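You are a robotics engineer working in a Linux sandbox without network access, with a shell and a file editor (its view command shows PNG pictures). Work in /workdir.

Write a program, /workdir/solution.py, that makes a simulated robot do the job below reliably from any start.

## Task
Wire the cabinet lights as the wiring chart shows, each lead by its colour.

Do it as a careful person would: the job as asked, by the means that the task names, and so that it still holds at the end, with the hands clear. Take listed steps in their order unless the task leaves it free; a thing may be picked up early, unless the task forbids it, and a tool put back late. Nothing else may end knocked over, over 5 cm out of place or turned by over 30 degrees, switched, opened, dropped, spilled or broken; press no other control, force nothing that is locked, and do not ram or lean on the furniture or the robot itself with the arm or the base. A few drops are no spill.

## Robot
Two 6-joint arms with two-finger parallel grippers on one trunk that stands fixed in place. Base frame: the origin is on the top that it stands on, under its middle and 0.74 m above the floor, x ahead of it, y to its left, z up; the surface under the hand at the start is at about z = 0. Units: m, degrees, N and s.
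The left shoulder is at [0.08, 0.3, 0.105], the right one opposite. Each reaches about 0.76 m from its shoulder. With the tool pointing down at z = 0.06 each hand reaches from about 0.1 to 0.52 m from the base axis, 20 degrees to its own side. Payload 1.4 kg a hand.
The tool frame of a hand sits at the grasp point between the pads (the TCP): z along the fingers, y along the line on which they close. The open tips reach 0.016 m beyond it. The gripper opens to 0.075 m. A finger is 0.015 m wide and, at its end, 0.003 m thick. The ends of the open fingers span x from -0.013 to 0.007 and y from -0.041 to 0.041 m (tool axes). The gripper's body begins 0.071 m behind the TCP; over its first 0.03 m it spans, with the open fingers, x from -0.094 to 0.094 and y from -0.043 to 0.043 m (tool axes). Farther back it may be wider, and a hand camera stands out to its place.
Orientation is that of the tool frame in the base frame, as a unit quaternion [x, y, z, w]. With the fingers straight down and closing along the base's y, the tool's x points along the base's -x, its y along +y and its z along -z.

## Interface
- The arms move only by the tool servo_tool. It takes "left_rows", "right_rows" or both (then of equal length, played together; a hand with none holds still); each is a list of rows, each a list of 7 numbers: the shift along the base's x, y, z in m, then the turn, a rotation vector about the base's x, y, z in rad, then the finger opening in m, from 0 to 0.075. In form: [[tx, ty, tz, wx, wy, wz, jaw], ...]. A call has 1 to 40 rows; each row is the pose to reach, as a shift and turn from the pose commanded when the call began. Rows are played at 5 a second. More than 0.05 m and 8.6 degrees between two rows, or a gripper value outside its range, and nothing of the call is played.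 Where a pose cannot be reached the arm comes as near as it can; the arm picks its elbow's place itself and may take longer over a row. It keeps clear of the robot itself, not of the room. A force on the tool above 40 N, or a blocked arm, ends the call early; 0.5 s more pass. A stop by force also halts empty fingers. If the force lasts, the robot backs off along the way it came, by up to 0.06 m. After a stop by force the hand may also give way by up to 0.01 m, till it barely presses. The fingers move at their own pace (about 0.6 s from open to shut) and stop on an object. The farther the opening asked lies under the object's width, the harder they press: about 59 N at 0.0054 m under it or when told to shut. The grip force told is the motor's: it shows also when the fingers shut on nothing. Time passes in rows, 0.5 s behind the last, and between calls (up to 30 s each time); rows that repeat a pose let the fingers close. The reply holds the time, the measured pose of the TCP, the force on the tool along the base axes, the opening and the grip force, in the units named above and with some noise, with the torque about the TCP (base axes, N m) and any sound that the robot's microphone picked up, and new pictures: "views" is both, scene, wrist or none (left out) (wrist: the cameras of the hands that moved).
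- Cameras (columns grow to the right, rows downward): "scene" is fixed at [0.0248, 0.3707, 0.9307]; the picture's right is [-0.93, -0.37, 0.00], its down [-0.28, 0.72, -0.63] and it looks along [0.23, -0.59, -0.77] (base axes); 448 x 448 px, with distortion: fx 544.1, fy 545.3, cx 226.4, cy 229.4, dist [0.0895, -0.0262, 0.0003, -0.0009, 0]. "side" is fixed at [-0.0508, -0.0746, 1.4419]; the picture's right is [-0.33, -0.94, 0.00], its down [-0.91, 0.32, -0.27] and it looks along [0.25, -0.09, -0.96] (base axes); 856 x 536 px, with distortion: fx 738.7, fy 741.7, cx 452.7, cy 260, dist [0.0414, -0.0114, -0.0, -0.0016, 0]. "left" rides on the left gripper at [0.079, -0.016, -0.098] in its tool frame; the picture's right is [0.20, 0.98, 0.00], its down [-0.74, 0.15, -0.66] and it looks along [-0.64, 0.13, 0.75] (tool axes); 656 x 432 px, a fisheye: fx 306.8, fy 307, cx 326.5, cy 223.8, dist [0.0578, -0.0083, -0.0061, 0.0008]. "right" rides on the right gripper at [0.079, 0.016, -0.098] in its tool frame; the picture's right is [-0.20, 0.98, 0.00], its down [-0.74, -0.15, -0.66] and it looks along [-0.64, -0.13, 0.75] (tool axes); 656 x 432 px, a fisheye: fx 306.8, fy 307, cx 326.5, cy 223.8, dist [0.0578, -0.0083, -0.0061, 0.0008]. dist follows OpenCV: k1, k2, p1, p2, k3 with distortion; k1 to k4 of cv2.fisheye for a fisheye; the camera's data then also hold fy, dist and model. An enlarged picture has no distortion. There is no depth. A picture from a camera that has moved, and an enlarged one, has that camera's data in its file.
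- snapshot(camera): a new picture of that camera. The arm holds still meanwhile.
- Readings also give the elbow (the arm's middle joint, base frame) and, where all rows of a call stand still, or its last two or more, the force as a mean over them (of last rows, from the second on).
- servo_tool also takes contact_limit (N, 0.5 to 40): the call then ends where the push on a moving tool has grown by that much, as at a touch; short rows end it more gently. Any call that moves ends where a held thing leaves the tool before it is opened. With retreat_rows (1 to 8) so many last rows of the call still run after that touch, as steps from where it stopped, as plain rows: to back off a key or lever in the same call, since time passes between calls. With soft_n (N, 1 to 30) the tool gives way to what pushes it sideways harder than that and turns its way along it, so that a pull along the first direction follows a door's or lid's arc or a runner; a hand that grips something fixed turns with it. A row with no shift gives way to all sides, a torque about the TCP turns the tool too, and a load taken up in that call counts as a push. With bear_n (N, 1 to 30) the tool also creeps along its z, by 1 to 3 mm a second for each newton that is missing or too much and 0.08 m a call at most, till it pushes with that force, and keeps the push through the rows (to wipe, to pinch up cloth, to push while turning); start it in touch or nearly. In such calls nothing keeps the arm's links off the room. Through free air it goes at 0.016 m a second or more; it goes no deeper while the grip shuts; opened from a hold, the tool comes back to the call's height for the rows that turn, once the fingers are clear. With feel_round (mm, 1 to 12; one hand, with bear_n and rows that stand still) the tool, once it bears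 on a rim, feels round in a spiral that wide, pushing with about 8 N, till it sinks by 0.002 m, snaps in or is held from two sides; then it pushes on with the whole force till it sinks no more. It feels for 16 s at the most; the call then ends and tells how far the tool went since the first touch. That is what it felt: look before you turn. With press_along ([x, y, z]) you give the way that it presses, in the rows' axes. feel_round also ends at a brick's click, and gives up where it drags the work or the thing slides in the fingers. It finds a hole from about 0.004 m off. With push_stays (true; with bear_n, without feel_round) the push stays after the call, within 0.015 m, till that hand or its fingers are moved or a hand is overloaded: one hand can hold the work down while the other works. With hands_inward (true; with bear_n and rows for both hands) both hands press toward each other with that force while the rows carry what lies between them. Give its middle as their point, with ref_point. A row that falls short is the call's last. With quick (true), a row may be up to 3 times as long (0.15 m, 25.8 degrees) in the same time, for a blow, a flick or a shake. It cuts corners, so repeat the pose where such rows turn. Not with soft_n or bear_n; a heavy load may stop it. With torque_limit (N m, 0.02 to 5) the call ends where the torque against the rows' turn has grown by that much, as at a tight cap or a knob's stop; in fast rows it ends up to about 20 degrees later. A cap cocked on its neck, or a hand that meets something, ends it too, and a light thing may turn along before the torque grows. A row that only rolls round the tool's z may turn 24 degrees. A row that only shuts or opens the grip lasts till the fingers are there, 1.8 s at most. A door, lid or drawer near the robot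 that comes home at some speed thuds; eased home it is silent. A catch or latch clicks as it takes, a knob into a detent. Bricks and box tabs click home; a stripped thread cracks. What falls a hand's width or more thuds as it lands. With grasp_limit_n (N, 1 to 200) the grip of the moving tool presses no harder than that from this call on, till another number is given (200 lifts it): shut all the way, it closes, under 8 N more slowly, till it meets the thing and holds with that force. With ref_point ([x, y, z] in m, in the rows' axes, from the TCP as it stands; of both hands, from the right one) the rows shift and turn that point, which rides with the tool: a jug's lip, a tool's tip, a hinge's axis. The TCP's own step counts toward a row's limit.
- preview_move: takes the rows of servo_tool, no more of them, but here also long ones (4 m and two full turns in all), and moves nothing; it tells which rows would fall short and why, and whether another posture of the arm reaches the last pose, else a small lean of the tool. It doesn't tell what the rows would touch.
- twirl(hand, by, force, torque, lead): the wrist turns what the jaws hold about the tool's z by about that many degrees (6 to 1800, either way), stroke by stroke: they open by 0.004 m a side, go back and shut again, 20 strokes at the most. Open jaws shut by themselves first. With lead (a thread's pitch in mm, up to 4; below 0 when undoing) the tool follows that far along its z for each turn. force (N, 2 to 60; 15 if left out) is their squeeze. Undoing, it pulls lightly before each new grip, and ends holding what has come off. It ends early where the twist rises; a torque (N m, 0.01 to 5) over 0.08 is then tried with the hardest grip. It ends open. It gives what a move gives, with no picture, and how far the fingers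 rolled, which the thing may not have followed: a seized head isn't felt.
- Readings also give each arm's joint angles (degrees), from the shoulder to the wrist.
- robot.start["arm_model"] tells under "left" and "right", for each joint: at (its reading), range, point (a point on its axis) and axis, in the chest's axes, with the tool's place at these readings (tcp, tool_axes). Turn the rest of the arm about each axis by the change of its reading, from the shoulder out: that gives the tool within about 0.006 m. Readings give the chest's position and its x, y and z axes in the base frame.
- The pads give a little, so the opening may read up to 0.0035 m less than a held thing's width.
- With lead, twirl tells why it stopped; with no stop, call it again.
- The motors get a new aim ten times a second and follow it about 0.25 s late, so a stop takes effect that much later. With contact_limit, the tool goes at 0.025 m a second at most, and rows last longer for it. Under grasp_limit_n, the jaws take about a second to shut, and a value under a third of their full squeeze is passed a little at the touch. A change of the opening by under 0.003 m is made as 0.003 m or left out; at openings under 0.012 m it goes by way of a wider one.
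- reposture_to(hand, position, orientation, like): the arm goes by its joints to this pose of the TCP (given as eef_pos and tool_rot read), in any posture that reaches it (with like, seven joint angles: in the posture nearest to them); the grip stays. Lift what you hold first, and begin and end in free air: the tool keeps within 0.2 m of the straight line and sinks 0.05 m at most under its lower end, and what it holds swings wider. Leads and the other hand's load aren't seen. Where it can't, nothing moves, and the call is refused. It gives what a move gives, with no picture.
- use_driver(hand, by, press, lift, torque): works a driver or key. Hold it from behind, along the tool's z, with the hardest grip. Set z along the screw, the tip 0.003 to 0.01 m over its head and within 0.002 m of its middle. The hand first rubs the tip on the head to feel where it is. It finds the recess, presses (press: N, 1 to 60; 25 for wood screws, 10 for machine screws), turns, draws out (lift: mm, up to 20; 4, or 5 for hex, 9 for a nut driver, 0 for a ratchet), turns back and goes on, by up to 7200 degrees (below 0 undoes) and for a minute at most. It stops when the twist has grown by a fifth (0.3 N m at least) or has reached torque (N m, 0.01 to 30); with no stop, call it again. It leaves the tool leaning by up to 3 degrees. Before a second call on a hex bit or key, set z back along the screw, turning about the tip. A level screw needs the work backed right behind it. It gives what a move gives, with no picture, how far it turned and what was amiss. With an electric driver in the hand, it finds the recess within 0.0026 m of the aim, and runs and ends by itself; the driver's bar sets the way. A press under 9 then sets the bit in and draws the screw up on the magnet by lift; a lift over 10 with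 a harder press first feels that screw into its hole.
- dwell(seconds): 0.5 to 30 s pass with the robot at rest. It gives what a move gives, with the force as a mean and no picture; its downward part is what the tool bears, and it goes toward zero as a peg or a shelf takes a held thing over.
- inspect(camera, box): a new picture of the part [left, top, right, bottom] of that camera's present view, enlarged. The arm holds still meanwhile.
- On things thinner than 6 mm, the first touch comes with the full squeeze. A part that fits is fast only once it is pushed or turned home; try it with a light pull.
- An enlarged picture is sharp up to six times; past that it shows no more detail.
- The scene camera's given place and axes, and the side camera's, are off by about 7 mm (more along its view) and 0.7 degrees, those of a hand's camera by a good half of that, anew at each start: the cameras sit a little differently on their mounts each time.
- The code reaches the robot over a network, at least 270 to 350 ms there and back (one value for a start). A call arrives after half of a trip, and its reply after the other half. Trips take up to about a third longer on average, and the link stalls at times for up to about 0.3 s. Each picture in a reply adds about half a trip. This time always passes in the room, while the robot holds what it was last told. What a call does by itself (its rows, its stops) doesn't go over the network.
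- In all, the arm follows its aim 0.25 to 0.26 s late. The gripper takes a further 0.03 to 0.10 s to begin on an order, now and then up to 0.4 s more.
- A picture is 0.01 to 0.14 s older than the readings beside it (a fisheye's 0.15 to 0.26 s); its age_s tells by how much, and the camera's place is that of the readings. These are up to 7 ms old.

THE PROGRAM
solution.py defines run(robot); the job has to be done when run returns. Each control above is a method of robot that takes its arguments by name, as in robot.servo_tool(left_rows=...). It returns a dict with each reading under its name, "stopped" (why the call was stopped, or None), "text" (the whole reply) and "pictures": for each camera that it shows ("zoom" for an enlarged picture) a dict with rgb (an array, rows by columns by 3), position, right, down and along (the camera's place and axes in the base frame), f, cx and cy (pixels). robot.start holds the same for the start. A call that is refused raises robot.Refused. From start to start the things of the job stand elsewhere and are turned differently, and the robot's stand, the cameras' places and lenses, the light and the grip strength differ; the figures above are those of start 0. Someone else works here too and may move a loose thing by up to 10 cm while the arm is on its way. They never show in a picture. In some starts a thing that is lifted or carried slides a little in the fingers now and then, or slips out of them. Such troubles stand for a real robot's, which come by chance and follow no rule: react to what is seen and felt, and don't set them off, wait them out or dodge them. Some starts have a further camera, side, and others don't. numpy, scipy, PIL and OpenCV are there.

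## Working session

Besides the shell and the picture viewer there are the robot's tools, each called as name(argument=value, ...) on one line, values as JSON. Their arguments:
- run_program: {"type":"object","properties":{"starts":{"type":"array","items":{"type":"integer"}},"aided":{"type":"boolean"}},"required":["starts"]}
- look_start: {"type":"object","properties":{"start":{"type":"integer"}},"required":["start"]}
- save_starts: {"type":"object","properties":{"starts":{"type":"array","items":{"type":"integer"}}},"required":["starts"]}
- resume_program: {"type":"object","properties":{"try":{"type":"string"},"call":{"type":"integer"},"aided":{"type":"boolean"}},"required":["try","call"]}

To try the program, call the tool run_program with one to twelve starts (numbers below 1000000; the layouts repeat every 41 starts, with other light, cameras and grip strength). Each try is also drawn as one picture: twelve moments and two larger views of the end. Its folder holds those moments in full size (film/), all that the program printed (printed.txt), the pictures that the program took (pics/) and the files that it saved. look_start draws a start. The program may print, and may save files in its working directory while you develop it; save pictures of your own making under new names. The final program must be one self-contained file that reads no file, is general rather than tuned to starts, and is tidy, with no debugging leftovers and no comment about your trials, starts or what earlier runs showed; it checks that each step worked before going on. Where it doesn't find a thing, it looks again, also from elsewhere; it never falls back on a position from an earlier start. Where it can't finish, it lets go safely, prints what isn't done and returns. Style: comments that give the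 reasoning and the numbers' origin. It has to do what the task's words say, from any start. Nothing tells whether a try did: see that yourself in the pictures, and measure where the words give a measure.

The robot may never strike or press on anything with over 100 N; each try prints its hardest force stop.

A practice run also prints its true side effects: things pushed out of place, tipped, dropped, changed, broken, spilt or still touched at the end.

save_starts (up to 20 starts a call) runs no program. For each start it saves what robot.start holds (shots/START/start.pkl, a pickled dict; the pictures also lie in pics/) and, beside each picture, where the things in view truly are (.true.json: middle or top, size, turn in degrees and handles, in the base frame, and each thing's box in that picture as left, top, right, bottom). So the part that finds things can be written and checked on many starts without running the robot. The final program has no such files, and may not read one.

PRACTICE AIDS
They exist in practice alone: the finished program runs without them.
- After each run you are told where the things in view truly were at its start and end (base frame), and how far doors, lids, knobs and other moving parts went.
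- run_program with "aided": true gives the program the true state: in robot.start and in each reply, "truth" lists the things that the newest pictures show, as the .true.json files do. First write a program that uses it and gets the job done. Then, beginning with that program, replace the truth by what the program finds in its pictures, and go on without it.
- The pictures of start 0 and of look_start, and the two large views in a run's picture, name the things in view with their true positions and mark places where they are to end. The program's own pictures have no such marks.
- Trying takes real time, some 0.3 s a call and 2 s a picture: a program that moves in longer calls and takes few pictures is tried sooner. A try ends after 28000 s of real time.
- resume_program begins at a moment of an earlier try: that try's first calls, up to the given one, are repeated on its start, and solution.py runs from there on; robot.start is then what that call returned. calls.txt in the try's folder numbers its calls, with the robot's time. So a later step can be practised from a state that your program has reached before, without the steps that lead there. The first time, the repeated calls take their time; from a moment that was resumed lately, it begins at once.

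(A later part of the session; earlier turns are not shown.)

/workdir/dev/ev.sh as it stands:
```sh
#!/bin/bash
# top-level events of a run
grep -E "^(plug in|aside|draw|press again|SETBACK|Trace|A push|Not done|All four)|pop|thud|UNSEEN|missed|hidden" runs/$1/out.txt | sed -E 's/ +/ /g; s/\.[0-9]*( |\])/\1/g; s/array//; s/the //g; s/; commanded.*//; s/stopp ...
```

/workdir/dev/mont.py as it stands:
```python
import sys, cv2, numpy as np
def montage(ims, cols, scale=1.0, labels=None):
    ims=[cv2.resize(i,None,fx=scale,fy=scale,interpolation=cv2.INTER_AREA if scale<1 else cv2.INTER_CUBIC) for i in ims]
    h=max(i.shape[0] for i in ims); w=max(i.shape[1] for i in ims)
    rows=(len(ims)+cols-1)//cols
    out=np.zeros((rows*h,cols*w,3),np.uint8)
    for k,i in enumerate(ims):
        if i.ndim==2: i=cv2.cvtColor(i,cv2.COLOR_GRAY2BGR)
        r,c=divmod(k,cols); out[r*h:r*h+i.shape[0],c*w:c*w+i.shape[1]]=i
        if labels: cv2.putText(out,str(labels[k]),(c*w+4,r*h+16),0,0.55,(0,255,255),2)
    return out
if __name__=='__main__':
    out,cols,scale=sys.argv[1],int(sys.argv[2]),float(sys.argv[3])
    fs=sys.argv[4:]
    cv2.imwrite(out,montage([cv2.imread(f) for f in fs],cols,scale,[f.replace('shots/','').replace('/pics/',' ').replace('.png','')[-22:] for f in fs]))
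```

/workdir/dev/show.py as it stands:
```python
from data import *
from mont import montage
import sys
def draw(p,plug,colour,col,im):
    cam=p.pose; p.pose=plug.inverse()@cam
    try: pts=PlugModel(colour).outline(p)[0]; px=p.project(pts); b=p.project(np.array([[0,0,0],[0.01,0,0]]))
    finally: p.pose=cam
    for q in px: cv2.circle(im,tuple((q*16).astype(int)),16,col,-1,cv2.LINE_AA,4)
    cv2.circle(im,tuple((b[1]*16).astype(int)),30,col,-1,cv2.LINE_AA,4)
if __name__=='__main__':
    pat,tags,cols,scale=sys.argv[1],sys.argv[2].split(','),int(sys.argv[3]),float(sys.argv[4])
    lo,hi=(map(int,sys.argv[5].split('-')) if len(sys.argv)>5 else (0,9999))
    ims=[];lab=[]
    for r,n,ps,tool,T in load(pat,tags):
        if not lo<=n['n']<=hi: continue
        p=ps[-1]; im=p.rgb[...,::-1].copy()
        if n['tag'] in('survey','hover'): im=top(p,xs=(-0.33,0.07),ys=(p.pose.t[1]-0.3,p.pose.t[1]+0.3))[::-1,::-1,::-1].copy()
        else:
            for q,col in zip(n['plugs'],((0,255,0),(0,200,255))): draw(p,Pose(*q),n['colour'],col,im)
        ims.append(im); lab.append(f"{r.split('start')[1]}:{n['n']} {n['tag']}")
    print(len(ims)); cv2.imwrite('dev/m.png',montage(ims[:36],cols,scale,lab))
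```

run_program(starts=[19,20,21,22,23,24,26,27,28], aided=true)

```text
start 19: the program ran to its end; ended at 818 s after 508 calls; force stops 0; side effects: none; picture: runs/027_start19/film.png
truly, at the start (base frame, m): grey lead middle [0.264, 0.043, 0.002]; grey plug middle [0.325, 0.137, 0.006], turned -59.0 degrees; grey plug middle [0.376, 0.052, 0.006], turned -59.0 degrees; black lead middle [0.196, 0.264, 0.002]; black plug middle [0.267, 0.351, 0.006], turned -66.0 degrees; black plug middle [0.308, 0.26, 0.006], turned -66.0 degrees; white lead middle [0.185, -0.112, 0.003]; white plug middle [0.297, -0.095, 0.006], turned -107.0 degrees; white plug middle [0.266, -0.19, 0.006], turned -108.0 degrees; red lead middle [0.283, -0.087, 0.002]; red plug middle [0.386, -0.04, 0.006], turned -92.0 degrees; red plug middle [0.383, -0.14, 0.006], turned -92.0 degrees; pine offcut middle [0.665, -0.44, 0.01], turned -87.0 degrees; pine offcut middle [0.66, 0.48, 0.01], turned -92.0 degrees; wiring chart middle [0.673, 0.033, 0.133], turned -87.0 degrees
truly, at the end (base frame, m): grey lead middle [0.327, 0.341, 0.014]; grey plug middle [0.427, 0.395, 0.03], turned -90.0 degrees; grey plug middle [0.427, 0.285, 0.03], turned -90.0 degrees; black lead middle [0.327, 0.154, 0.015]; black plug middle [0.427, 0.205, 0.03], turned -89.0 degrees; black plug middle [0.427, 0.106, 0.03], turned -89.0 degrees; white lead middle [0.326, 0.006, 0.014]; white plug middle [0.427, 0.054, 0.03], turned -89.0 degrees; white plug middle [0.425, -0.041, 0.029], turned -87.0 degrees; red lead middle [0.329, -0.246, 0.013]; red plug middle [0.427, -0.18, 0.029], turned -91.0 degrees; red plug middle [0.427, -0.315, 0.029], turned -90.0 degrees; pine offcut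 middle [0.665, -0.44, 0.01], turned -87.0 degrees; pine offcut middle [0.66, 0.48, 0.01], turned -92.0 degrees
done 8 calls 508 setbacks 1
real 1504 cpu 51 MB 357

start 20: the program ran to its end; ended at 801 s after 493 calls; force stops 0; side effects: none; picture: runs/027_start20/film.png
truly, at the start (base frame, m): grey lead middle [0.27, 0.036, 0.002]; grey plug middle [0.339, 0.126, 0.006], turned -64.0 degrees; grey plug middle [0.383, 0.036, 0.006], turned -64.0 degrees; black lead middle [0.248, 0.308, 0.002]; black plug middle [0.361, 0.307, 0.006], turned -117.0 degrees; black plug middle [0.316, 0.218, 0.006], turned -117.0 degrees; white lead middle [0.172, -0.167, 0.002]; white plug middle [0.269, -0.11, 0.006], turned -86.0 degrees; white plug middle [0.276, -0.21, 0.006], turned -86.0 degrees; red lead middle [0.175, -0.052, 0.003]; red plug middle [0.246, 0.036, 0.007], turned -65.0 degrees; red plug middle [0.288, -0.055, 0.006], turned -65.0 degrees; pine offcut middle [0.665, -0.44, 0.01], turned -87.0 degrees; pine offcut middle [0.66, 0.48, 0.01], turned -92.0 degrees; wiring chart middle [0.652, 0.03, 0.133], turned -93.0 degrees
truly, at the end (base frame, m): grey lead middle [0.328, 0.339, 0.014]; grey plug middle [0.427, 0.395, 0.029], turned -90.0 degrees; grey plug middle [0.427, 0.285, 0.03], turned -90.0 degrees; black lead middle [0.327, 0.154, 0.015]; black plug middle [0.427, 0.205, 0.03], turned -90.0 degrees; black plug middle [0.427, 0.106, 0.03], turned -90.0 degrees; white lead middle [0.327, 0.008, 0.015]; white plug middle [0.427, 0.054, 0.03], turned -90.0 degrees; white plug middle [0.427, -0.04, 0.03], turned -90.0 degrees; red lead middle [0.329, -0.247, 0.016]; red plug middle [0.426, -0.18, 0.031], turned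 -91.0 degrees; red plug middle [0.426, -0.315, 0.031], turned -90.0 degrees; pine offcut middle [0.665, -0.44, 0.01], turned -87.0 degrees; pine offcut middle [0.66, 0.48, 0.01], turned -92.0 degrees
done 8 calls 493 setbacks 1
real 1500 cpu 50 MB 301

start 21: the program ran to its end; ended at 700 s after 443 calls; force stops 0; side effects: none; picture: runs/027_start21/film.png
truly, at the start (base frame, m): grey lead middle [0.285, 0.155, 0.002]; grey plug middle [0.397, 0.152, 0.006], turned -118.0 degrees; grey plug middle [0.35, 0.064, 0.006], turned -118.0 degrees; black lead middle [0.195, 0.195, 0.003]; black plug middle [0.301, 0.236, 0.006], turned -95.0 degrees; black plug middle [0.291, 0.138, 0.007], turned -97.0 degrees; white lead middle [0.254, -0.349, 0.002]; white plug middle [0.331, -0.267, 0.006], turned -69.0 degrees; white plug middle [0.366, -0.36, 0.006], turned -69.0 degrees; red lead middle [0.278, -0.125, 0.002]; red plug middle [0.352, -0.04, 0.006], turned -68.0 degrees; red plug middle [0.39, -0.133, 0.006], turned -68.0 degrees; pine offcut middle [0.665, -0.44, 0.01], turned -87.0 degrees; pine offcut middle [0.66, 0.48, 0.01], turned -92.0 degrees; wiring chart middle [0.659, 0.006, 0.133], turned -94.0 degrees
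truly, at the end (base frame, m): grey lead middle [0.328, 0.344, 0.015]; grey plug middle [0.427, 0.395, 0.03], turned -90.0 degrees; grey plug middle [0.427, 0.285, 0.03], turned -90.0 degrees; black lead middle [0.327, 0.156, 0.015]; black plug middle [0.427, 0.205, 0.03], turned -90.0 degrees; black plug middle [0.427, 0.106, 0.03], turned -90.0 degrees; white lead middle [0.327, 0.009, 0.014]; white plug middle [0.427, 0.054, 0.029], turned -90.0 degrees; white plug middle [0.427, -0.04, 0.03], turned -91.0 degrees; red lead middle [0.329, -0.248, 0.014]; red plug middle [0.427, -0.18, 0.03], turned -91.0 degrees; red plug middle [0.427, -0.315, 0.03], turned -90.0 degrees; pine offcut middle [0.665, -0.44, 0.01], turned -87.0 degrees; pine offcut middle [0.66, 0.48, 0.01], turned -92.0 degrees
done 8 calls 443 setbacks 0
real 1245 cpu 49 MB 338

start 22: the program ran to its end; ended at 1254 s after 751 calls; force stops 0; side effects: none; picture: runs/027_start22/film.png
truly, at the start (base frame, m): grey lead middle [0.253, 0.143, 0.002]; grey plug middle [0.336, 0.219, 0.006], turned -74.0 degrees; grey plug middle [0.364, 0.123, 0.006], turned -74.0 degrees; black lead middle [0.223, 0.323, 0.002]; black plug middle [0.331, 0.356, 0.006], turned -99.0 degrees; black plug middle [0.315, 0.258, 0.006], turned -99.0 degrees; white lead middle [0.25, -0.313, 0.002]; white plug middle [0.348, -0.257, 0.006], turned -87.0 degrees; white plug middle [0.354, -0.357, 0.006], turned -87.0 degrees; red lead middle [0.232, -0.032, 0.002]; red plug middle [0.34, 0.001, 0.006], turned -99.0 degrees; red plug middle [0.323, -0.097, 0.006], turned -99.0 degrees; pine offcut middle [0.665, -0.44, 0.01], turned -87.0 degrees; pine offcut middle [0.66, 0.48, 0.01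], turned -92.0 degrees; wiring chart middle [0.675, 0.04, 0.133], turned -88.0 degrees
truly, at the end (base frame, m): grey lead middle [0.22, 0.224, 0.003]; grey plug middle [0.349, 0.238, 0.006], turned -106.0 degrees; grey plug middle [0.265, 0.118, 0.006], turned -124.0 degrees; black lead middle [0.327, 0.154, 0.014]; black plug middle [0.427, 0.205, 0.03], turned -89.0 degrees; black plug middle [0.427, 0.106, 0.03], turned -89.0 degrees; white lead middle [0.329, 0.0, 0.014]; white plug middle [0.426, 0.053, 0.031], turned -88.0 degrees; white plug middle [0.427, -0.04, 0.03], turned -89.0 degrees; red lead middle [0.329, -0.248, 0.014]; red plug middle [0.427, -0.18, 0.03], turned -91.0 degrees; red plug middle [0.427, -0.315, 0.03], turned -90.0 degrees; wiring chart middle [0.675, 0.04, 0.133], turned -88.0 degrees; pine offcut middle [0.66, 0.48, 0.01], turned -92.0 degrees; pine offcut middle [0.665, -0.44, 0.01], turned -87.0 degrees
done 6 calls 751 setbacks 7
[step * min(row / rows, 1) for row in range(1, rows + 3)])
    ~~~~~~~~~~~~~~^^^^^^^^^^^^^^^^^^^^^^^^^^^^^^^^^^^^^^^^^^^^^^^^^^^^^^^^^^^
  File "solution.py", line 920, in play_rows
    reply = self.call("servo_tool", grasp_limit_n=self.squeeze,
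                      **{self.hand + "_rows": [[*map(float, step), self.jaw] for step in steps]})
  File "solution.py", line 879, in call
    reply = getattr(self.robot, control)(**arguments)
  File "solution.py", line 2002, in f
    if s.n>LIMIT: raise SystemError('call limit')
                  ^^^^^^^^^^^^^^^^^^^^^^^^^^^^^^^
SystemError: call limit
real 2040 cpu 86 MB 404

start 23: the program ran to its end; ended at 676 s after 427 calls; force stops 0; side effects: none; picture: runs/027_start23/film.png
truly, at the start (base frame, m): grey lead middle [0.297, 0.115, 0.002]; grey plug middle [0.409, 0.109, 0.006], turned -119.0 degrees; grey plug middle [0.36, 0.022, 0.006], turned -119.0 degrees; black lead middle [0.228, 0.317, 0.002]; black plug middle [0.341, 0.313, 0.006], turned -118.0 degrees; black plug middle [0.294, 0.225, 0.006], turned -118.0 degrees; white lead middle [0.27, -0.198, 0.002]; white plug middle [0.383, -0.192, 0.006], turned -113.0 degrees; white plug middle [0.343, -0.284, 0.006], turned -113.0 degrees; red lead middle [0.27, -0.079, 0.002]; red plug middle [0.376, -0.04, 0.006], turned -96.0 degrees; red plug middle [0.365, -0.14, 0.006], turned -96.0 degrees; pine offcut middle [0.665, -0.44, 0.01], turned -87.0 degrees; pine offcut middle [0.66, 0.48, 0.01], turned -92.0 degrees; wiring chart middle [0.681, 0.022, 0.133], turned -89.0 degrees
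truly, at the end (base frame, m): grey lead middle [0.327, 0.341, 0.014]; grey plug middle [0.427, 0.395, 0.03], turned -90.0 degrees; grey plug middle [0.427, 0.285, 0.03], turned -90.0 degrees; black lead middle [0.327, 0.153, 0.015]; black plug middle [0.427, 0.205, 0.03], turned -90.0 degrees; black plug middle [0.427, 0.106, 0.03], turned -89.0 degrees; white lead middle [0.327, 0.008, 0.015]; white plug middle [0.427, 0.054, 0.03], turned -90.0 degrees; white plug middle [0.427, -0.04, 0.03], turned -90.0 degrees; red lead middle [0.329, -0.249, 0.014]; red plug middle [0.427, -0.18, 0.03], turned -91.0 degrees; red plug middle [0.427, -0.315, 0.03], turned -90.0 degrees; pine offcut middle [0.665, -0.44, 0.01], turned -87.0 degrees; pine offcut middle [0.66, 0.48, 0.01], turned -92.0 degrees
done 8 calls 427 setbacks 1
real 1202 cpu 46 MB 316

start 24: the program ran to its end; ended at 693 s after 437 calls; force stops 0; side effects: none; picture: runs/027_start24/film.png
truly, at the start (base frame, m): grey lead middle [0.233, -0.117, 0.002]; grey plug middle [0.341, -0.075, 0.006], turned -98.0 degrees; grey plug middle [0.327, -0.174, 0.006], turned -98.0 degrees; black lead middle [0.147, -0.013, 0.002]; black plug middle [0.246, 0.04, 0.006], turned -88.0 degrees; black plug middle [0.249, -0.06, 0.006], turned -88.0 degrees; white lead middle [0.306, -0.514, 0.002]; white plug middle [0.368, -0.42, 0.006], turned -60.0 degrees; white plug middle [0.419, -0.506, 0.006], turned -60.0 degrees; red lead middle [0.194, -0.338, 0.002]; red plug middle [0.269, -0.254, 0.006], turned -68.0 degrees; red plug middle [0.306, -0.347, 0.006], turned -68.0 degrees; wiring chart middle [0.652, -0.213, 0.133], turned -88.0 degrees; pine offcut middle [0.66, 0.23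, 0.01], turned -92.0 degrees
truly, at the end (base frame, m): grey lead middle [0.327, 0.083, 0.015]; grey plug middle [0.427, 0.145, 0.03], turned -90.0 degrees; grey plug middle [0.427, 0.035, 0.03], turned -89.0 degrees; black lead middle [0.327, -0.095, 0.015]; black plug middle [0.427, -0.045, 0.03], turned -91.0 degrees; black plug middle [0.427, -0.144, 0.03], turned -91.0 degrees; white lead middle [0.327, -0.242, 0.013]; white plug middle [0.426, -0.196, 0.029], turned -90.0 degrees; white plug middle [0.427, -0.29, 0.03], turned -90.0 degrees; red lead middle [0.329, -0.5, 0.014]; red plug middle [0.427, -0.43, 0.03], turned -90.0 degrees; red plug middle [0.427, -0.565, 0.03], turned -90.0 degrees; wiring chart middle [0.652, -0.213, 0.133], turned -88.0 degrees; pine offcut middle [0.66, 0.23, 0.01], turned -92.0 degrees
done 8 calls 437 setbacks 1
real 1287 cpu 43 MB 350

start 26: the program ran to its end; ended at 879 s after 556 calls; force stops 0; side effects: none; picture: runs/027_start26/film.png
truly, at the start (base frame, m): grey lead middle [0.291, 0.051, 0.002]; grey plug middle [0.374, 0.127, 0.006], turned -74.0 degrees; grey plug middle [0.402, 0.031, 0.006], turned -74.0 degrees; black lead middle [0.254, 0.272, 0.002]; black plug middle [0.348, 0.334, 0.006], turned -83.0 degrees; black plug middle [0.36, 0.234, 0.006], turned -83.0 degrees; white lead middle [0.191, -0.259, 0.002]; white plug middle [0.257, -0.169, 0.006], turned -62.0 degrees; white plug middle [0.304, -0.257, 0.006], turned -62.0 degrees; red lead middle [0.29, -0.111, 0.002]; red plug middle [0.351, -0.025, 0.006], turned -55.0 degrees; red plug middle [0.408, -0.106, 0.006], turned -55.0 degrees; pine offcut middle [0.665, -0.44, 0.01], turned -87.0 degrees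; pine offcut middle [0.66, 0.48, 0.01], turned -92.0 degrees; wiring chart middle [0.658, 0.03, 0.133], turned -85.0 degrees
truly, at the end (base frame, m): grey lead middle [0.327, 0.34, 0.014]; grey plug middle [0.427, 0.395, 0.03], turned -90.0 degrees; grey plug middle [0.427, 0.285, 0.03], turned -89.0 degrees; black lead middle [0.327, 0.154, 0.014]; black plug middle [0.427, 0.205, 0.03], turned -90.0 degrees; black plug middle [0.427, 0.106, 0.03], turned -90.0 degrees; white lead middle [0.332, 0.02, 0.015]; white plug middle [0.427, 0.054, 0.03], turned -91.0 degrees; white plug middle [0.426, -0.04, 0.031], turned -89.0 degrees; red lead middle [0.33, -0.236, 0.013]; red plug middle [0.427, -0.18, 0.03], turned -90.0 degrees; red plug middle [0.426, -0.315, 0.029], turned -89.0 degrees; pine offcut middle [0.665, -0.44, 0.01], turned -87.0 degrees; pine offcut middle [0.66, 0.48, 0.01], turned -92.0 degrees
done 8 calls 556 setbacks 0
real 1611 cpu 54 MB 354

start 27: the program ran to its end; ended at 684 s after 431 calls; force stops 0; side effects: none; picture: runs/027_start27/film.png
truly, at the start (base frame, m): grey lead middle [0.289, -0.128, 0.002]; grey plug middle [0.401, -0.124, 0.006], turned -114.0 degrees; grey plug middle [0.36, -0.215, 0.006], turned -114.0 degrees; black lead middle [0.271, 0.013, 0.002]; black plug middle [0.382, 0.035, 0.006], turned -105.0 degrees; black plug middle [0.355, -0.061, 0.006], turned -105.0 degrees; white lead middle [0.271, -0.576, 0.002]; white plug middle [0.365, -0.514, 0.006], turned -83.0 degrees; white plug middle [0.377, -0.613, 0.006], turned -83.0 degrees; red lead middle [0.227, -0.341, 0.002]; red plug middle [0.334, -0.307, 0.006], turned -99.0 degrees; red plug middle [0.319, -0.406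, 0.006], turned -99.0 degrees; wiring chart middle [0.661, -0.3, 0.133], turned -96.0 degrees; pine offcut middle [0.66, 0.18, 0.01], turned -92.0 degrees
truly, at the end (base frame, m): grey lead middle [0.327, 0.041, 0.014]; grey plug middle [0.427, 0.095, 0.03], turned -90.0 degrees; grey plug middle [0.426, -0.015, 0.029], turned -90.0 degrees; black lead middle [0.327, -0.146, 0.015]; black plug middle [0.426, -0.095, 0.031], turned -91.0 degrees; black plug middle [0.427, -0.194, 0.03], turned -90.0 degrees; white lead middle [0.327, -0.292, 0.015]; white plug middle [0.427, -0.246, 0.03], turned -90.0 degrees; white plug middle [0.427, -0.34, 0.03], turned -90.0 degrees; red lead middle [0.329, -0.553, 0.014]; red plug middle [0.427, -0.48, 0.03], turned -90.0 degrees; red plug middle [0.427, -0.615, 0.03], turned -89.0 degrees; wiring chart middle [0.661, -0.3, 0.133], turned -96.0 degrees; pine offcut middle [0.66, 0.18, 0.01], turned -92.0 degrees
done 8 calls 431 setbacks 1
real 1234 cpu 49 MB 336

start 28: the program ran to its end; ended at 1257 s after 751 calls; force stops 1, the hardest at 40 N; side effects: none; picture: runs/027_start28/film.png
truly, at the start (base frame, m): grey lead middle [0.272, 0.19, 0.004]; grey plug middle [0.379, 0.232, 0.006], turned -94.0 degrees; grey plug middle [0.368, 0.132, 0.006], turned -95.0 degrees; black lead middle [0.226, 0.288, 0.002]; black plug middle [0.291, 0.38, 0.006], turned -61.0 degrees; black plug middle [0.339, 0.293, 0.006], turned -61.0 degrees; white lead middle [0.159, -0.149, 0.002]; white plug middle [0.272, -0.158, 0.006], turned -121.0 degrees; white plug middle [0.22, -0.244, 0.006], turned -121.0 degrees; red lead middle [0.296, 0.1, 0.002]; red plug middle [0.408, 0.086, 0.006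], turned -124.0 degrees; red plug middle [0.352, 0.003, 0.006], turned -124.0 degrees; pine offcut middle [0.665, -0.44, 0.01], turned -87.0 degrees; pine offcut middle [0.66, 0.48, 0.01], turned -92.0 degrees; wiring chart middle [0.656, 0.022, 0.133], turned -86.0 degrees
truly, at the end (base frame, m): grey lead middle [0.329, 0.343, 0.013]; grey plug middle [0.427, 0.395, 0.03], turned -90.0 degrees; grey plug middle [0.427, 0.285, 0.03], turned -90.0 degrees; black lead middle [0.35, 0.181, 0.028]; black plug middle [0.427, 0.106, 0.03], turned -90.0 degrees; black plug middle [0.427, 0.205, 0.03], turned -89.0 degrees; white lead middle [0.327, 0.004, 0.015]; white plug middle [0.427, 0.054, 0.03], turned -90.0 degrees; white plug middle [0.426, -0.04, 0.03], turned -89.0 degrees; red lead middle [0.329, -0.248, 0.014]; red plug middle [0.427, -0.18, 0.03], turned -90.0 degrees; red plug middle [0.427, -0.315, 0.03], turned -90.0 degrees; wiring chart middle [0.656, 0.022, 0.133], turned -86.0 degrees; pine offcut middle [0.665, -0.44, 0.01], turned -87.0 degrees; pine offcut middle [0.66, 0.48, 0.01], turned -92.0 degrees
done 8 calls 751 setbacks 2
ne 1802, in plug_in
    if bench.check(socket)[socket] is None:
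       ~~~~~~~~~~~^^^^^^^^
  File "solution.py", line 1397, in check
    wide = arm.take()
  File "solution.py", line 1037, in take
    picture = Picture(self.call("snapshot", camera=self.hand)["pictures"][self.hand])
                      ~~~~~~~~~^^^^^^^^^^^^^^^^^^^^^^^^^^^^^^
  File "solution.py", line 879, in call
    reply = getattr(self.robot, control)(**arguments)
  File "solution.py", line 2002, in f
    if s.n>LIMIT: raise SystemError('call limit')
                  ^^^^^^^^^^^^^^^^^^^^^^^^^^^^^^^
SystemError: call limit
real 2261 cpu 78 MB 373
```

```bash
cd /workdir; for s in 22 28 26; do bash dev/ev.sh 027_start$s 150; echo; done
```

```text
 UNSEEN 11 left 0 0.0
aside 39 red white [-84 -20] hold 2 0 left -0 to 0 [-187 -60] -0 False
plug in 57 white [ -74 -272] DIMMER OUT right 22 0 False
SETBACK 167 white plug does not go in.
 missed 168 [-36 -1 -14] [-0 9 2] 16.0639347608237
plug in 185 white [-124 -218] DIMMER OUT left 22 0 False
 missed 198 [15 2 1] [ 0 -3 0] 8.609297300012352
SETBACK 199 left arm did not get there.
aside 221 red white [-159 -35] hold 2 0 right -0 to 0 [-187 -20] -0 False
aside 241 white None [-49 29] hold 4 0 left -0 to 0 [-38 5] 25 True
plug in 262 white [-26 4 ] LONG BAR IN left 22 0 False
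 UNSEEN 317 left 0 0.0
 UNSEEN 328 left 0 0.0
SETBACK 332 no loose white plug is to be seen.
 UNSEEN 358 left 0 0.0
 UNSEEN 369 left 0 0.0
SETBACK 373 no loose white plug is to be seen.
 UNSEEN 399 left 0 0.0
 UNSEEN 410 left 0 0.0
SETBACK 414 no loose white plug is to be seen.
 UNSEEN 440 left 0 0.0
 UNSEEN 451 left 0 0.0
SETBACK 455 no loose white plug is to be seen.
 UNSEEN 481 left 0 0.0
 UNSEEN 492 left 0 0.0
SETBACK 496 no loose white plug is to be seen.
plug in 505 red [-108 -111] SHORT BAR IN right 22 0 False
plug in 548 red [-217 -76] LONG BAR LINK right 22 0 False
 UNSEEN 553 right 0 11.4
aside 587 white None [-4 40 ] hold 12 0 left -0 to 0 [-37 -6] -0 True
plug in 602 white [-33 -3] DIMMER OUT left 22 0 False
aside 641 grey black [-89 205] hold 2 0 left -0 to 0 [-37 225] -0 False
aside 658 grey black [-54 103 ] hold 2 0 left -0 to 0 [-187 163] -0 False
plug in 674 black [-109 234] DIMMER IN left 22 0 True
plug in 710 black [-98 335] DRIVER B left 22 0 False
plug in 746 grey [-75 214] SPOT IN left 22 0 False
Traceback (most recent call last):

aside 39 red white [-73 -26] hold 2 0 left -0 to 0 [-187 -100] -0 False
aside 61 red white [-54 48 ] hold 2 0 left -0 to 0 [-187 -20] -0 False
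plug in 81 white [-155 -185] DIMMER OUT left 22 0 False
plug in 121 white [-212 -227 ] LONG BAR IN left 22 0 False
aside 165 grey black [-45 211] hold 2 0 left -0 to 0 [-37 251] -0 False
aside 181 grey black [-55 103] hold 2 0 left -0 to 0 [-37 223] -0 False
draw 201 black [-86 281] crossed 11 hold 20 0 left to [-245 182] 0.0
aside 218 grey black [-82 213] hold 2 0 left -0 to 0 [-188 179] 25 False
draw 237 black [-170 247] crossed 9 hold 14 0 left to [-290 160] 0.0
aside 257 grey black [-151 168] hold 2 0 left -0 to 0 [-187 128] -0 False
aside 273 black None [-194 179] hold 14 0 left -0 to 0 [-127 165] -0 True
draw 309 black [-136 194] crossed 9 hold 22 0 left to [-379 89] 25.0
 UNSEEN 324 left 0 0.0
plug in 338 black [-238 215] DIMMER IN left 22 0 False
draw 386 black [-310 160] crossed 9 hold 12 0 right to [-224 57] 25.0
draw 405 black [-277 99] crossed 6 hold 9 0 right to [-177 -9] 0.0
draw 425 black [-221 16] crossed 7 hold 16 0 right to [ -90 -109] -25.0
plug in 443 black [-135 -49 ] DRIVER B left 22 0 True
plug in 489 grey [-136 52] SPOT IN left 22 0 False
plug in 533 grey [-158 118 ] DRIVER A left 22 0 False
plug in 570 red [-168 -97] SHORT BAR IN right 22 0 True
SETBACK 622 red plug has moved in fingers.
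plug in 640 red [ -85 -337 ] SHORT BAR IN right 22 0 False
SETBACK 670 right arm was  6 (right hand): force on tool passed its limit at 40 N (readings are from after stop)
 missed 671 [ 7 -0 -0] [-0 -1 0] 4.456455991031438
plug in 683 red [ -38 -334] SHORT BAR IN right 22 0 False
plug in 721 red [-191 -80] LONG BAR LINK right 22 0 False
Traceback (most recent call last):

aside 33 black grey [-75 316] hold 2 0 left -0 to 0 [-187 264] -0 False
plug in 49 grey [-50 113] SPOT IN left 22 0 False
plug in 103 grey [-72 103] DRIVER A left 22 0 False
plug in 163 black [-78 219] DIMMER IN left 22 0 False
plug in 201 black [-224 321 ] DRIVER B left 22 0 False
 UNSEEN 203 left 0 4.3
aside 240 white red [-121 -270] hold 2 0 right -0 to 0 [-187 -250] -0 False
plug in 255 red [ -18 -118] SHORT BAR IN right 22 0 False
 UNSEEN 338 right 0 0.0
draw 339 white [-154 -203] crossed 8 hold 15 0 right to [-301 -215] 0.0
 UNSEEN 357 right 0 0.0
draw 384 white [-159 -218] crossed 10 hold 15 0 right to [-231 -380] 50.0
plug in 400 red [-157 -189] LONG BAR LINK right 22 0 False
aside 443 white None [-226 -254] hold 2 0 right -0 to 0 [-187 -194] -0 False
plug in 459 white [-187 -193] DIMMER OUT right 22 0 False
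plug in 497 white [-172 -207] LONG BAR IN left 22 0 True
 UNSEEN 499 left 0 21.9
 UNSEEN 502 left 0 13.3
All four leads are wired as chart shows.
```

```bash
cd /workdir; for s in 19 20 23 24 27; do bash dev/ev.sh 027_start$s 130; echo; done
```

```text
 UNSEEN 23 right 0 0.0
aside 37 grey black [-101 125] hold 2 0 left -0 to 0 [-187 165] -0 False
plug in 52 black [-120 245] DIMMER IN left 22 0 True
plug in 87 black [-167 334] DRIVER B left 22 0 False
plug in 127 grey [-163 187] SPOT IN left 22 0 False
draw 162 grey [-106 103] crossed 17 hold 20 0 left to [-155 311] -25.0
plug in 177 grey [-131 209] DRIVER A left 22 0 False
aside 216 white red [-159 -213] hold 2 0 right -0 to 0 [-187 -253] -0 False
plug in 231 red [ -40 -160] SHORT BAR IN right 22 0 False
SETBACK 282 red plug has moved in fingers.
draw 298 white [-120 -179 ] crossed 7 hold 12 0 right to [-239 -133] 0.0
plug in 316 red [ -74 -354 ] SHORT BAR IN right 22 0 False
plug in 353 red [-60 -74] LONG BAR LINK right 22 0 False
plug in 391 white [-178 -152 ] DIMMER OUT left 22 0 False
plug in 428 white [-211 -228] LONG BAR IN left 22 0 False
 UNSEEN 433 left 0 2.2
All four leads are wired as chart shows.

 UNSEEN 11 left 0 0.0
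 UNSEEN 22 right 0 0.0
 UNSEEN 25 right 0 0.0
aside 35 white red [-150 -229] hold 2 0 right -0 to 0 [ -97 -169] -0 False
plug in 54 red [-140 -67] SHORT BAR IN right 22 0 False
aside 139 red None [-192 -24] hold 10 0 right -0 to 0 [ -67 -120] -0 False
plug in 155 red [ -74 -100] LONG BAR LINK right 22 0 False
aside 194 black grey [-64 280] hold 2 0 left -0 to 0 [-187 284] -0 False
plug in 212 grey [-104 101] SPOT IN left 22 0 False
SETBACK 243 grey plug has moved in fingers.
plug in 258 grey [-51 404] SPOT IN left 22 0 False
plug in 295 grey [-91 101] DRIVER A left 22 0 False
plug in 331 black [-114 204] DIMMER IN left 22 0 False
plug in 366 black [-215 332] DRIVER B left 22 0 False
plug in 404 white [-126 -136] DIMMER OUT left 22 0 False
plug in 439 white [-100 -177 ] LONG BAR IN right 22 0 False
All four leads are wired as chart shows.

aside 36 black grey [-85 286] hold 2 0 left -0 to 0 [-187 284] -0 False
plug in 52 grey [-15 83] SPOT IN left 22 0 True
plug in 89 grey [-110 101] DRIVER A left 22 0 False
plug in 128 black [-126 219 ] DIMMER IN left 22 0 False
plug in 164 black [-209 327 ] DRIVER B left 22 0 False
aside 203 red white [-47 -61] hold 2 0 right -0 to 0 [ -37 -100] -0 False
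plug in 219 white [ -42 -216 ] DIMMER OUT right 22 0 True
SETBACK 255 white plug has moved in fingers.
plug in 271 white [-81 34] DIMMER OUT left 22 0 False
plug in 307 white [-114 -239] LONG BAR IN right 22 0 False
plug in 340 red [ -56 -162] SHORT BAR IN right 22 0 False
plug in 374 red [-45 -99] LONG BAR LINK right 22 0 False
All four leads are wired as chart shows.

 UNSEEN 13 right 0 0.0
plug in 36 grey [-82 153] SPOT IN left 22 0 False
plug in 76 grey [-126 94] DRIVER A left 22 0 False
plug in 112 black [-142 239] DIMMER IN right 22 0 False
SETBACK 164 black plug has moved in fingers.
aside 174 red white [-156 -18 ] hold 2 0 right -0 to 0 [-187 20] -0 False
plug in 189 white [ -57 -181] DIMMER OUT right 22 0 False
plug in 225 white [ -54 -217] LONG BAR IN right 22 0 False
plug in 267 red [-116 -111] SHORT BAR IN right 22 0 False
plug in 309 red [-190 -67] LONG BAR LINK right 22 0 False
plug in 349 black [-77 87] DIMMER IN right 22 0 False
plug in 383 black [-175 285] DRIVER B right 22 0 True
All four leads are wired as chart shows.

 UNSEEN 8 left 0 0.0
aside 35 black grey [-42 310] hold 2 0 right -0 to 0 [-187 384] -0 False
plug in 51 grey [-23 151] SPOT IN right 22 0 True
SETBACK 63 grey plug has moved in fingers.
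plug in 76 grey [-75 382] SPOT IN left 22 0 False
plug in 114 grey [-92 110] DRIVER A right 22 0 False
 UNSEEN 151 left 0 0.0
plug in 155 black [-73 219] DIMMER IN right 22 0 False
plug in 196 black [-192 352] DRIVER B right 22 0 False
aside 234 red white [-89 -29] hold 2 0 right -0 to 0 [-187 -80] -0 False
plug in 250 white [ -60 -229] DIMMER OUT right 22 0 False
plug in 289 white [ -95 -238] LONG BAR IN right 22 0 False
plug in 326 red [-111 -121] SHORT BAR IN right 22 0 False
aside 362 red None [-191 -74] hold 2 0 right -0 to 0 [ -97 -120] -0 False
plug in 378 red [ -95 -106] LONG BAR LINK right 22 0 False
All four leads are wired as chart shows.
```

```bash
cd /workdir; sed -n '/^plug in 57/,/^aside 221/p' runs/027_start22/out.txt | grep -v "glide " | cut -c1-170
```

```text
plug in 57 white [ -74.1 -272.6] DIMMER OUT right 22.0 0.028 False
  hover 59 0.51 [-3.6 -1.7  0.1] -2.7
  low 61 0.54 [ 0.7 -0.2  0.4] [ 0.1 -1.3  0.4]
  shut 0.0114
  squeezed 0.0108
  held 70 0.93 [1.2 0.3 0.9] [1.2 0.1 0.2] [-0.  -1.7  0.6]
  mouth 80 [ 1.3 -0.4  0.4]
  push 81 5 0.0 [ 7.6 -0.6  2. ] [ 0.  -0.9 -0.4] T(-4 -9 1.5; -91 87)
  push 82 11 0.0 [12.9 -2.7  2.1] [-0.6 -0.9 -0.5] T(-2 -9 1.5; -91 87)
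  load 83 [8.3 0.6 1.1] [-4.4  2.9 -0.6]
  push 84 16 0.0 [15.9 -4.3  1.8] [-1.4 -0.4 -0.2] T(-0 -9 1.5; -91 86)
  push 85 20 0.0 [17.4 -5.3  0.6] [-2.  -0.3  0.3] T(-0 -9 2.5; -90 86)
  push 86 23 0.0 [19.1 -6.5  1. ] [-2.3 -0.1  0.4] T(-0 -9 2.5; -90 86)
  push 87 20 -3.0 [18.  -5.8  0.5] [-2.2 -0.   0.4] T(-0 -9 2.5; -90 86)
  push 88 23 -6.0 [18.7 -6.6 -0.3] [-2.  -0.4  0.3] T(-0 -9 2.5; -90 86)
  push 89 20 3.0 [18.  -5.7  1.5] [-2.3  0.2  0.6] T(-0 -9 2.5; -90 85)
  push 90 23 6.0 [18.7 -6.2  1.8] [-2.3 -0.   0.5] T(-0 -9 2.5; -90 85)
  relax 91 False [-4.8  3.4  3.5] T(-13 -8 2.5; -92 87)
  held 93 0.83 [-1.1 -0.1 -0.7] [-1.1 -0.1  0.1] [-0.   2.  -0.1]
  mouth 101 [ 1.7  0.6 -0.9]
  push 102 5 0.0 [ 5.1 -6.2 -4.1] [-1.1 -0.6 -0.5] T(-6 -14 -5.5; -92 88)
  push 103 11 0.0 [ 7.4 -8.6 -2.1] [-1.6 -0.5 -0.7] T(-6 -15 -2.5; -92 88)
  load 104 [ 3.3 -5.6 -2. ] [-3.8  2.6 -0.5]
  relax 105 False [-7.4 -0.7 -2.8] T(-14 -12 -4.5; -92 88)
  held 107 0.81 [-0.4 -0.  -0. ] [-0.4  0.   0.1] [-0.   0.4 -0.2]
  mouth 114 [ 1.8  0.1 -0.3]
  push 115 5 0.0 [ 5.4 -2.7  1.1] [-0.4 -0.7 -0.4] T(-5 -10 0.5; -91 89)
  push 116 11 0.0 [10.4 -2.9  1.8] [-0.2 -0.8 -0.8] T(-2 -8 0.5; -91 89)
  load 117 [ 6.3  0.6 -0.4] [-4.   3.6 -0.5]
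  push 118 16 0.0 [14.4 -5.1  1.8] [-1.1 -0.5 -0.5] T(-0 -9 1.5; -91 89)
  push 119 20 0.0 [16.3 -6.4  1. ] [-1.7 -0.5  0.1] T(-0 -9 1.5; -90 88)
  push 120 23 0.0 [17.4 -7.4  0.8] [-2.3 -0.1  0.1] T(-0 -9 1.5; -90 88)
  push 121 20 3.0 [16.7 -6.4  2. ] [-2.1 -0.   0.1] T(-0 -9 1.5; -90 88)
  push 122 23 6.0 [17.4 -7.2  2.3] [-2.5  0.   0.2] T(-0 -9 1.5; -90 88)
  push 123 20 -3.0 [16.1 -6.7  0.3] [-2.  -0.1  0.1] T(-0 -9 1.5; -90 88)
  push 124 23 -6.0 [17.2 -7.7 -0.9] [-2.  -0.1 -0.1] T(-0 -9 1.5; -90 88)
  relax 125 False [4.9 3.2 2.3] T(-0 -8 -0.5; -92 92)
  held 127 0.94 [-0.2 -0.  -0.4] [-0.2 -0.   0.2] [0.  1.6 0. ]
  mouth 133 [ 0.   0.  -0.1]
  push 134 5 0.0 [ 4.9 -1.2  1.3] [-0.4 -0.6 -0.4] T(-4 -8 0.5; -92 89)
  push 135 11 0.0 [10.2 -2.8  1.2] [-0.7 -0.9 -0.8] T(-1 -8 0.5; -92 89)
  load 136 [ 6.1 -0.4  0.9] [-3.7  3.7  0.1]
  push 137 16 0.0 [14.3 -5.   1.3] [-1.6 -0.6 -0.5] T(1 -9 1.5; -91 89)
  push 138 20 0.0 [15.8 -6.3  0.5] [-2.3 -0.4  0.2] T(1 -9 1.5; -90 88)
  push 139 23 0.0 [17.2 -7.3 -0.1] [-2.9 -0.   0.3] T(1 -9 1.5; -90 88)
  push 140 20 3.0 [16.4 -6.4  1.1] [-2.6  0.1  0.3] T(1 -9 1.5; -90 88)
  push 141 23 6.0 [17.5 -7.3  1.3] [-2.9  0.3  0.4] T(-0 -9 1.5; -90 87)
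  push 142 20 -3.0 [16.1 -6.4 -0.1] [-2.5  0.1  0.5] T(-0 -9 1.5; -90 88)
  push 143 23 -6.0 [16.8 -7.3 -1. ] [-2.5 -0.1  0.4] T(1 -9 1.5; -90 88)
  relax 144 False [5.1 3.6 1.8] T(1 -8 -0.5; -92 92)
  held 146 0.94 [-0.2  0.  -0.8] [-0.1 -0.   0.2] [0.  2.5 0.1]
  mouth 156 [2.7 0.3 0.8]
  push 157 5 0.0 [ 6.1 -1.   1.6] [-0.1 -0.4 -0.1] T(-4 -8 0.5; -91 89)
  push 158 11 0.0 [10.5 -2.7  1.2] [-0.7 -0.4 -0.3] T(-1 -9 0.5; -91 89)
  load 159 [6.4 1.9 1. ] [-3.8  3.2  0.2]
  push 160 16 0.0 [15.1 -4.4  0.8] [-0.9 -0.9 -0.1] T(2 -9 0.5; -91 89)
  push 161 20 0.0 [17.1 -5.9  0.8] [-1.6 -0.4 -0.1] T(2 -9 1.5; -90 89)
  push 162 23 0.0 [17.9 -7.2 -0.1] [-2.3 -0.   0. ] T(1 -9 1.5; -90 88)
  push 163 20 3.0 [17.6 -6.3  1.4] [-2.   0.1  0.2] T(1 -9 1.5; -90 88)
  push 164 23 6.0 [18.2 -7.   1.9] [-2.4  0.2 -0. ] T(1 -9 1.5; -90 88)
  push 165 20 -3.0 [17.1 -6.6 -0.1] [-2.   0.1  0.2] T(1 -9 1.5; -90 88)
  push 166 23 -6.0 [18.  -7.3 -0.9] [-2.  -0.1  0.1] T(1 -9 1.5; -90 88)
  relax 167 False [5.8 4.1 2.1] T(2 -8 -0.5; -92 92)
SETBACK 167 Setback: the white plug does not go in.
  missed 168 [-36.5  -1.7 -14.6] [-0.6  9.1  2.8] 16.0639347608237
  costs [('black', 2, False), ('grey', 2, False), ('red', 2, False), ('white', 0, False)]
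plugs 181 white [(1.0, -125.0, -219.0, -66)]
  clutter [0.0, 0.0]
plug in 185 white [-124.7 -218.8] DIMMER OUT left 22.0 0.028 False
  hover 187 0.58 [0.5 0.5 0.1] -1.0
  low 189 0.62 [0.4 0.5 0.8] [-2.5 -1.   0.2]
  shut 0.0114
  squeezed 0.011
  held 197 0.81 [-2.5 -0.4 -0.1] [-2.5 -0.1  0.4] [-0.   1.2 -0.6]
  missed 198 [15.9  2.1  1.4] [ 0.8 -3.9  0.3] 8.609297300012352
SETBACK 199 Setback: the left arm did not get there.
  costs [('black', 2, False), ('grey', 2, False), ('red', 1, False), ('white', 0, False)]
plugs 217 white [(0.97, -45.0, 38.0, 21)]
aside 221 red white [-159.8  -35.6] hold 2 0.028 right -0.0 to 0 [-187.  -20.] -0.0 False
```

```bash
cd /workdir; python dev/t32.py 4 450 027_start22:57-200:low,held,near
```

```text
13
```

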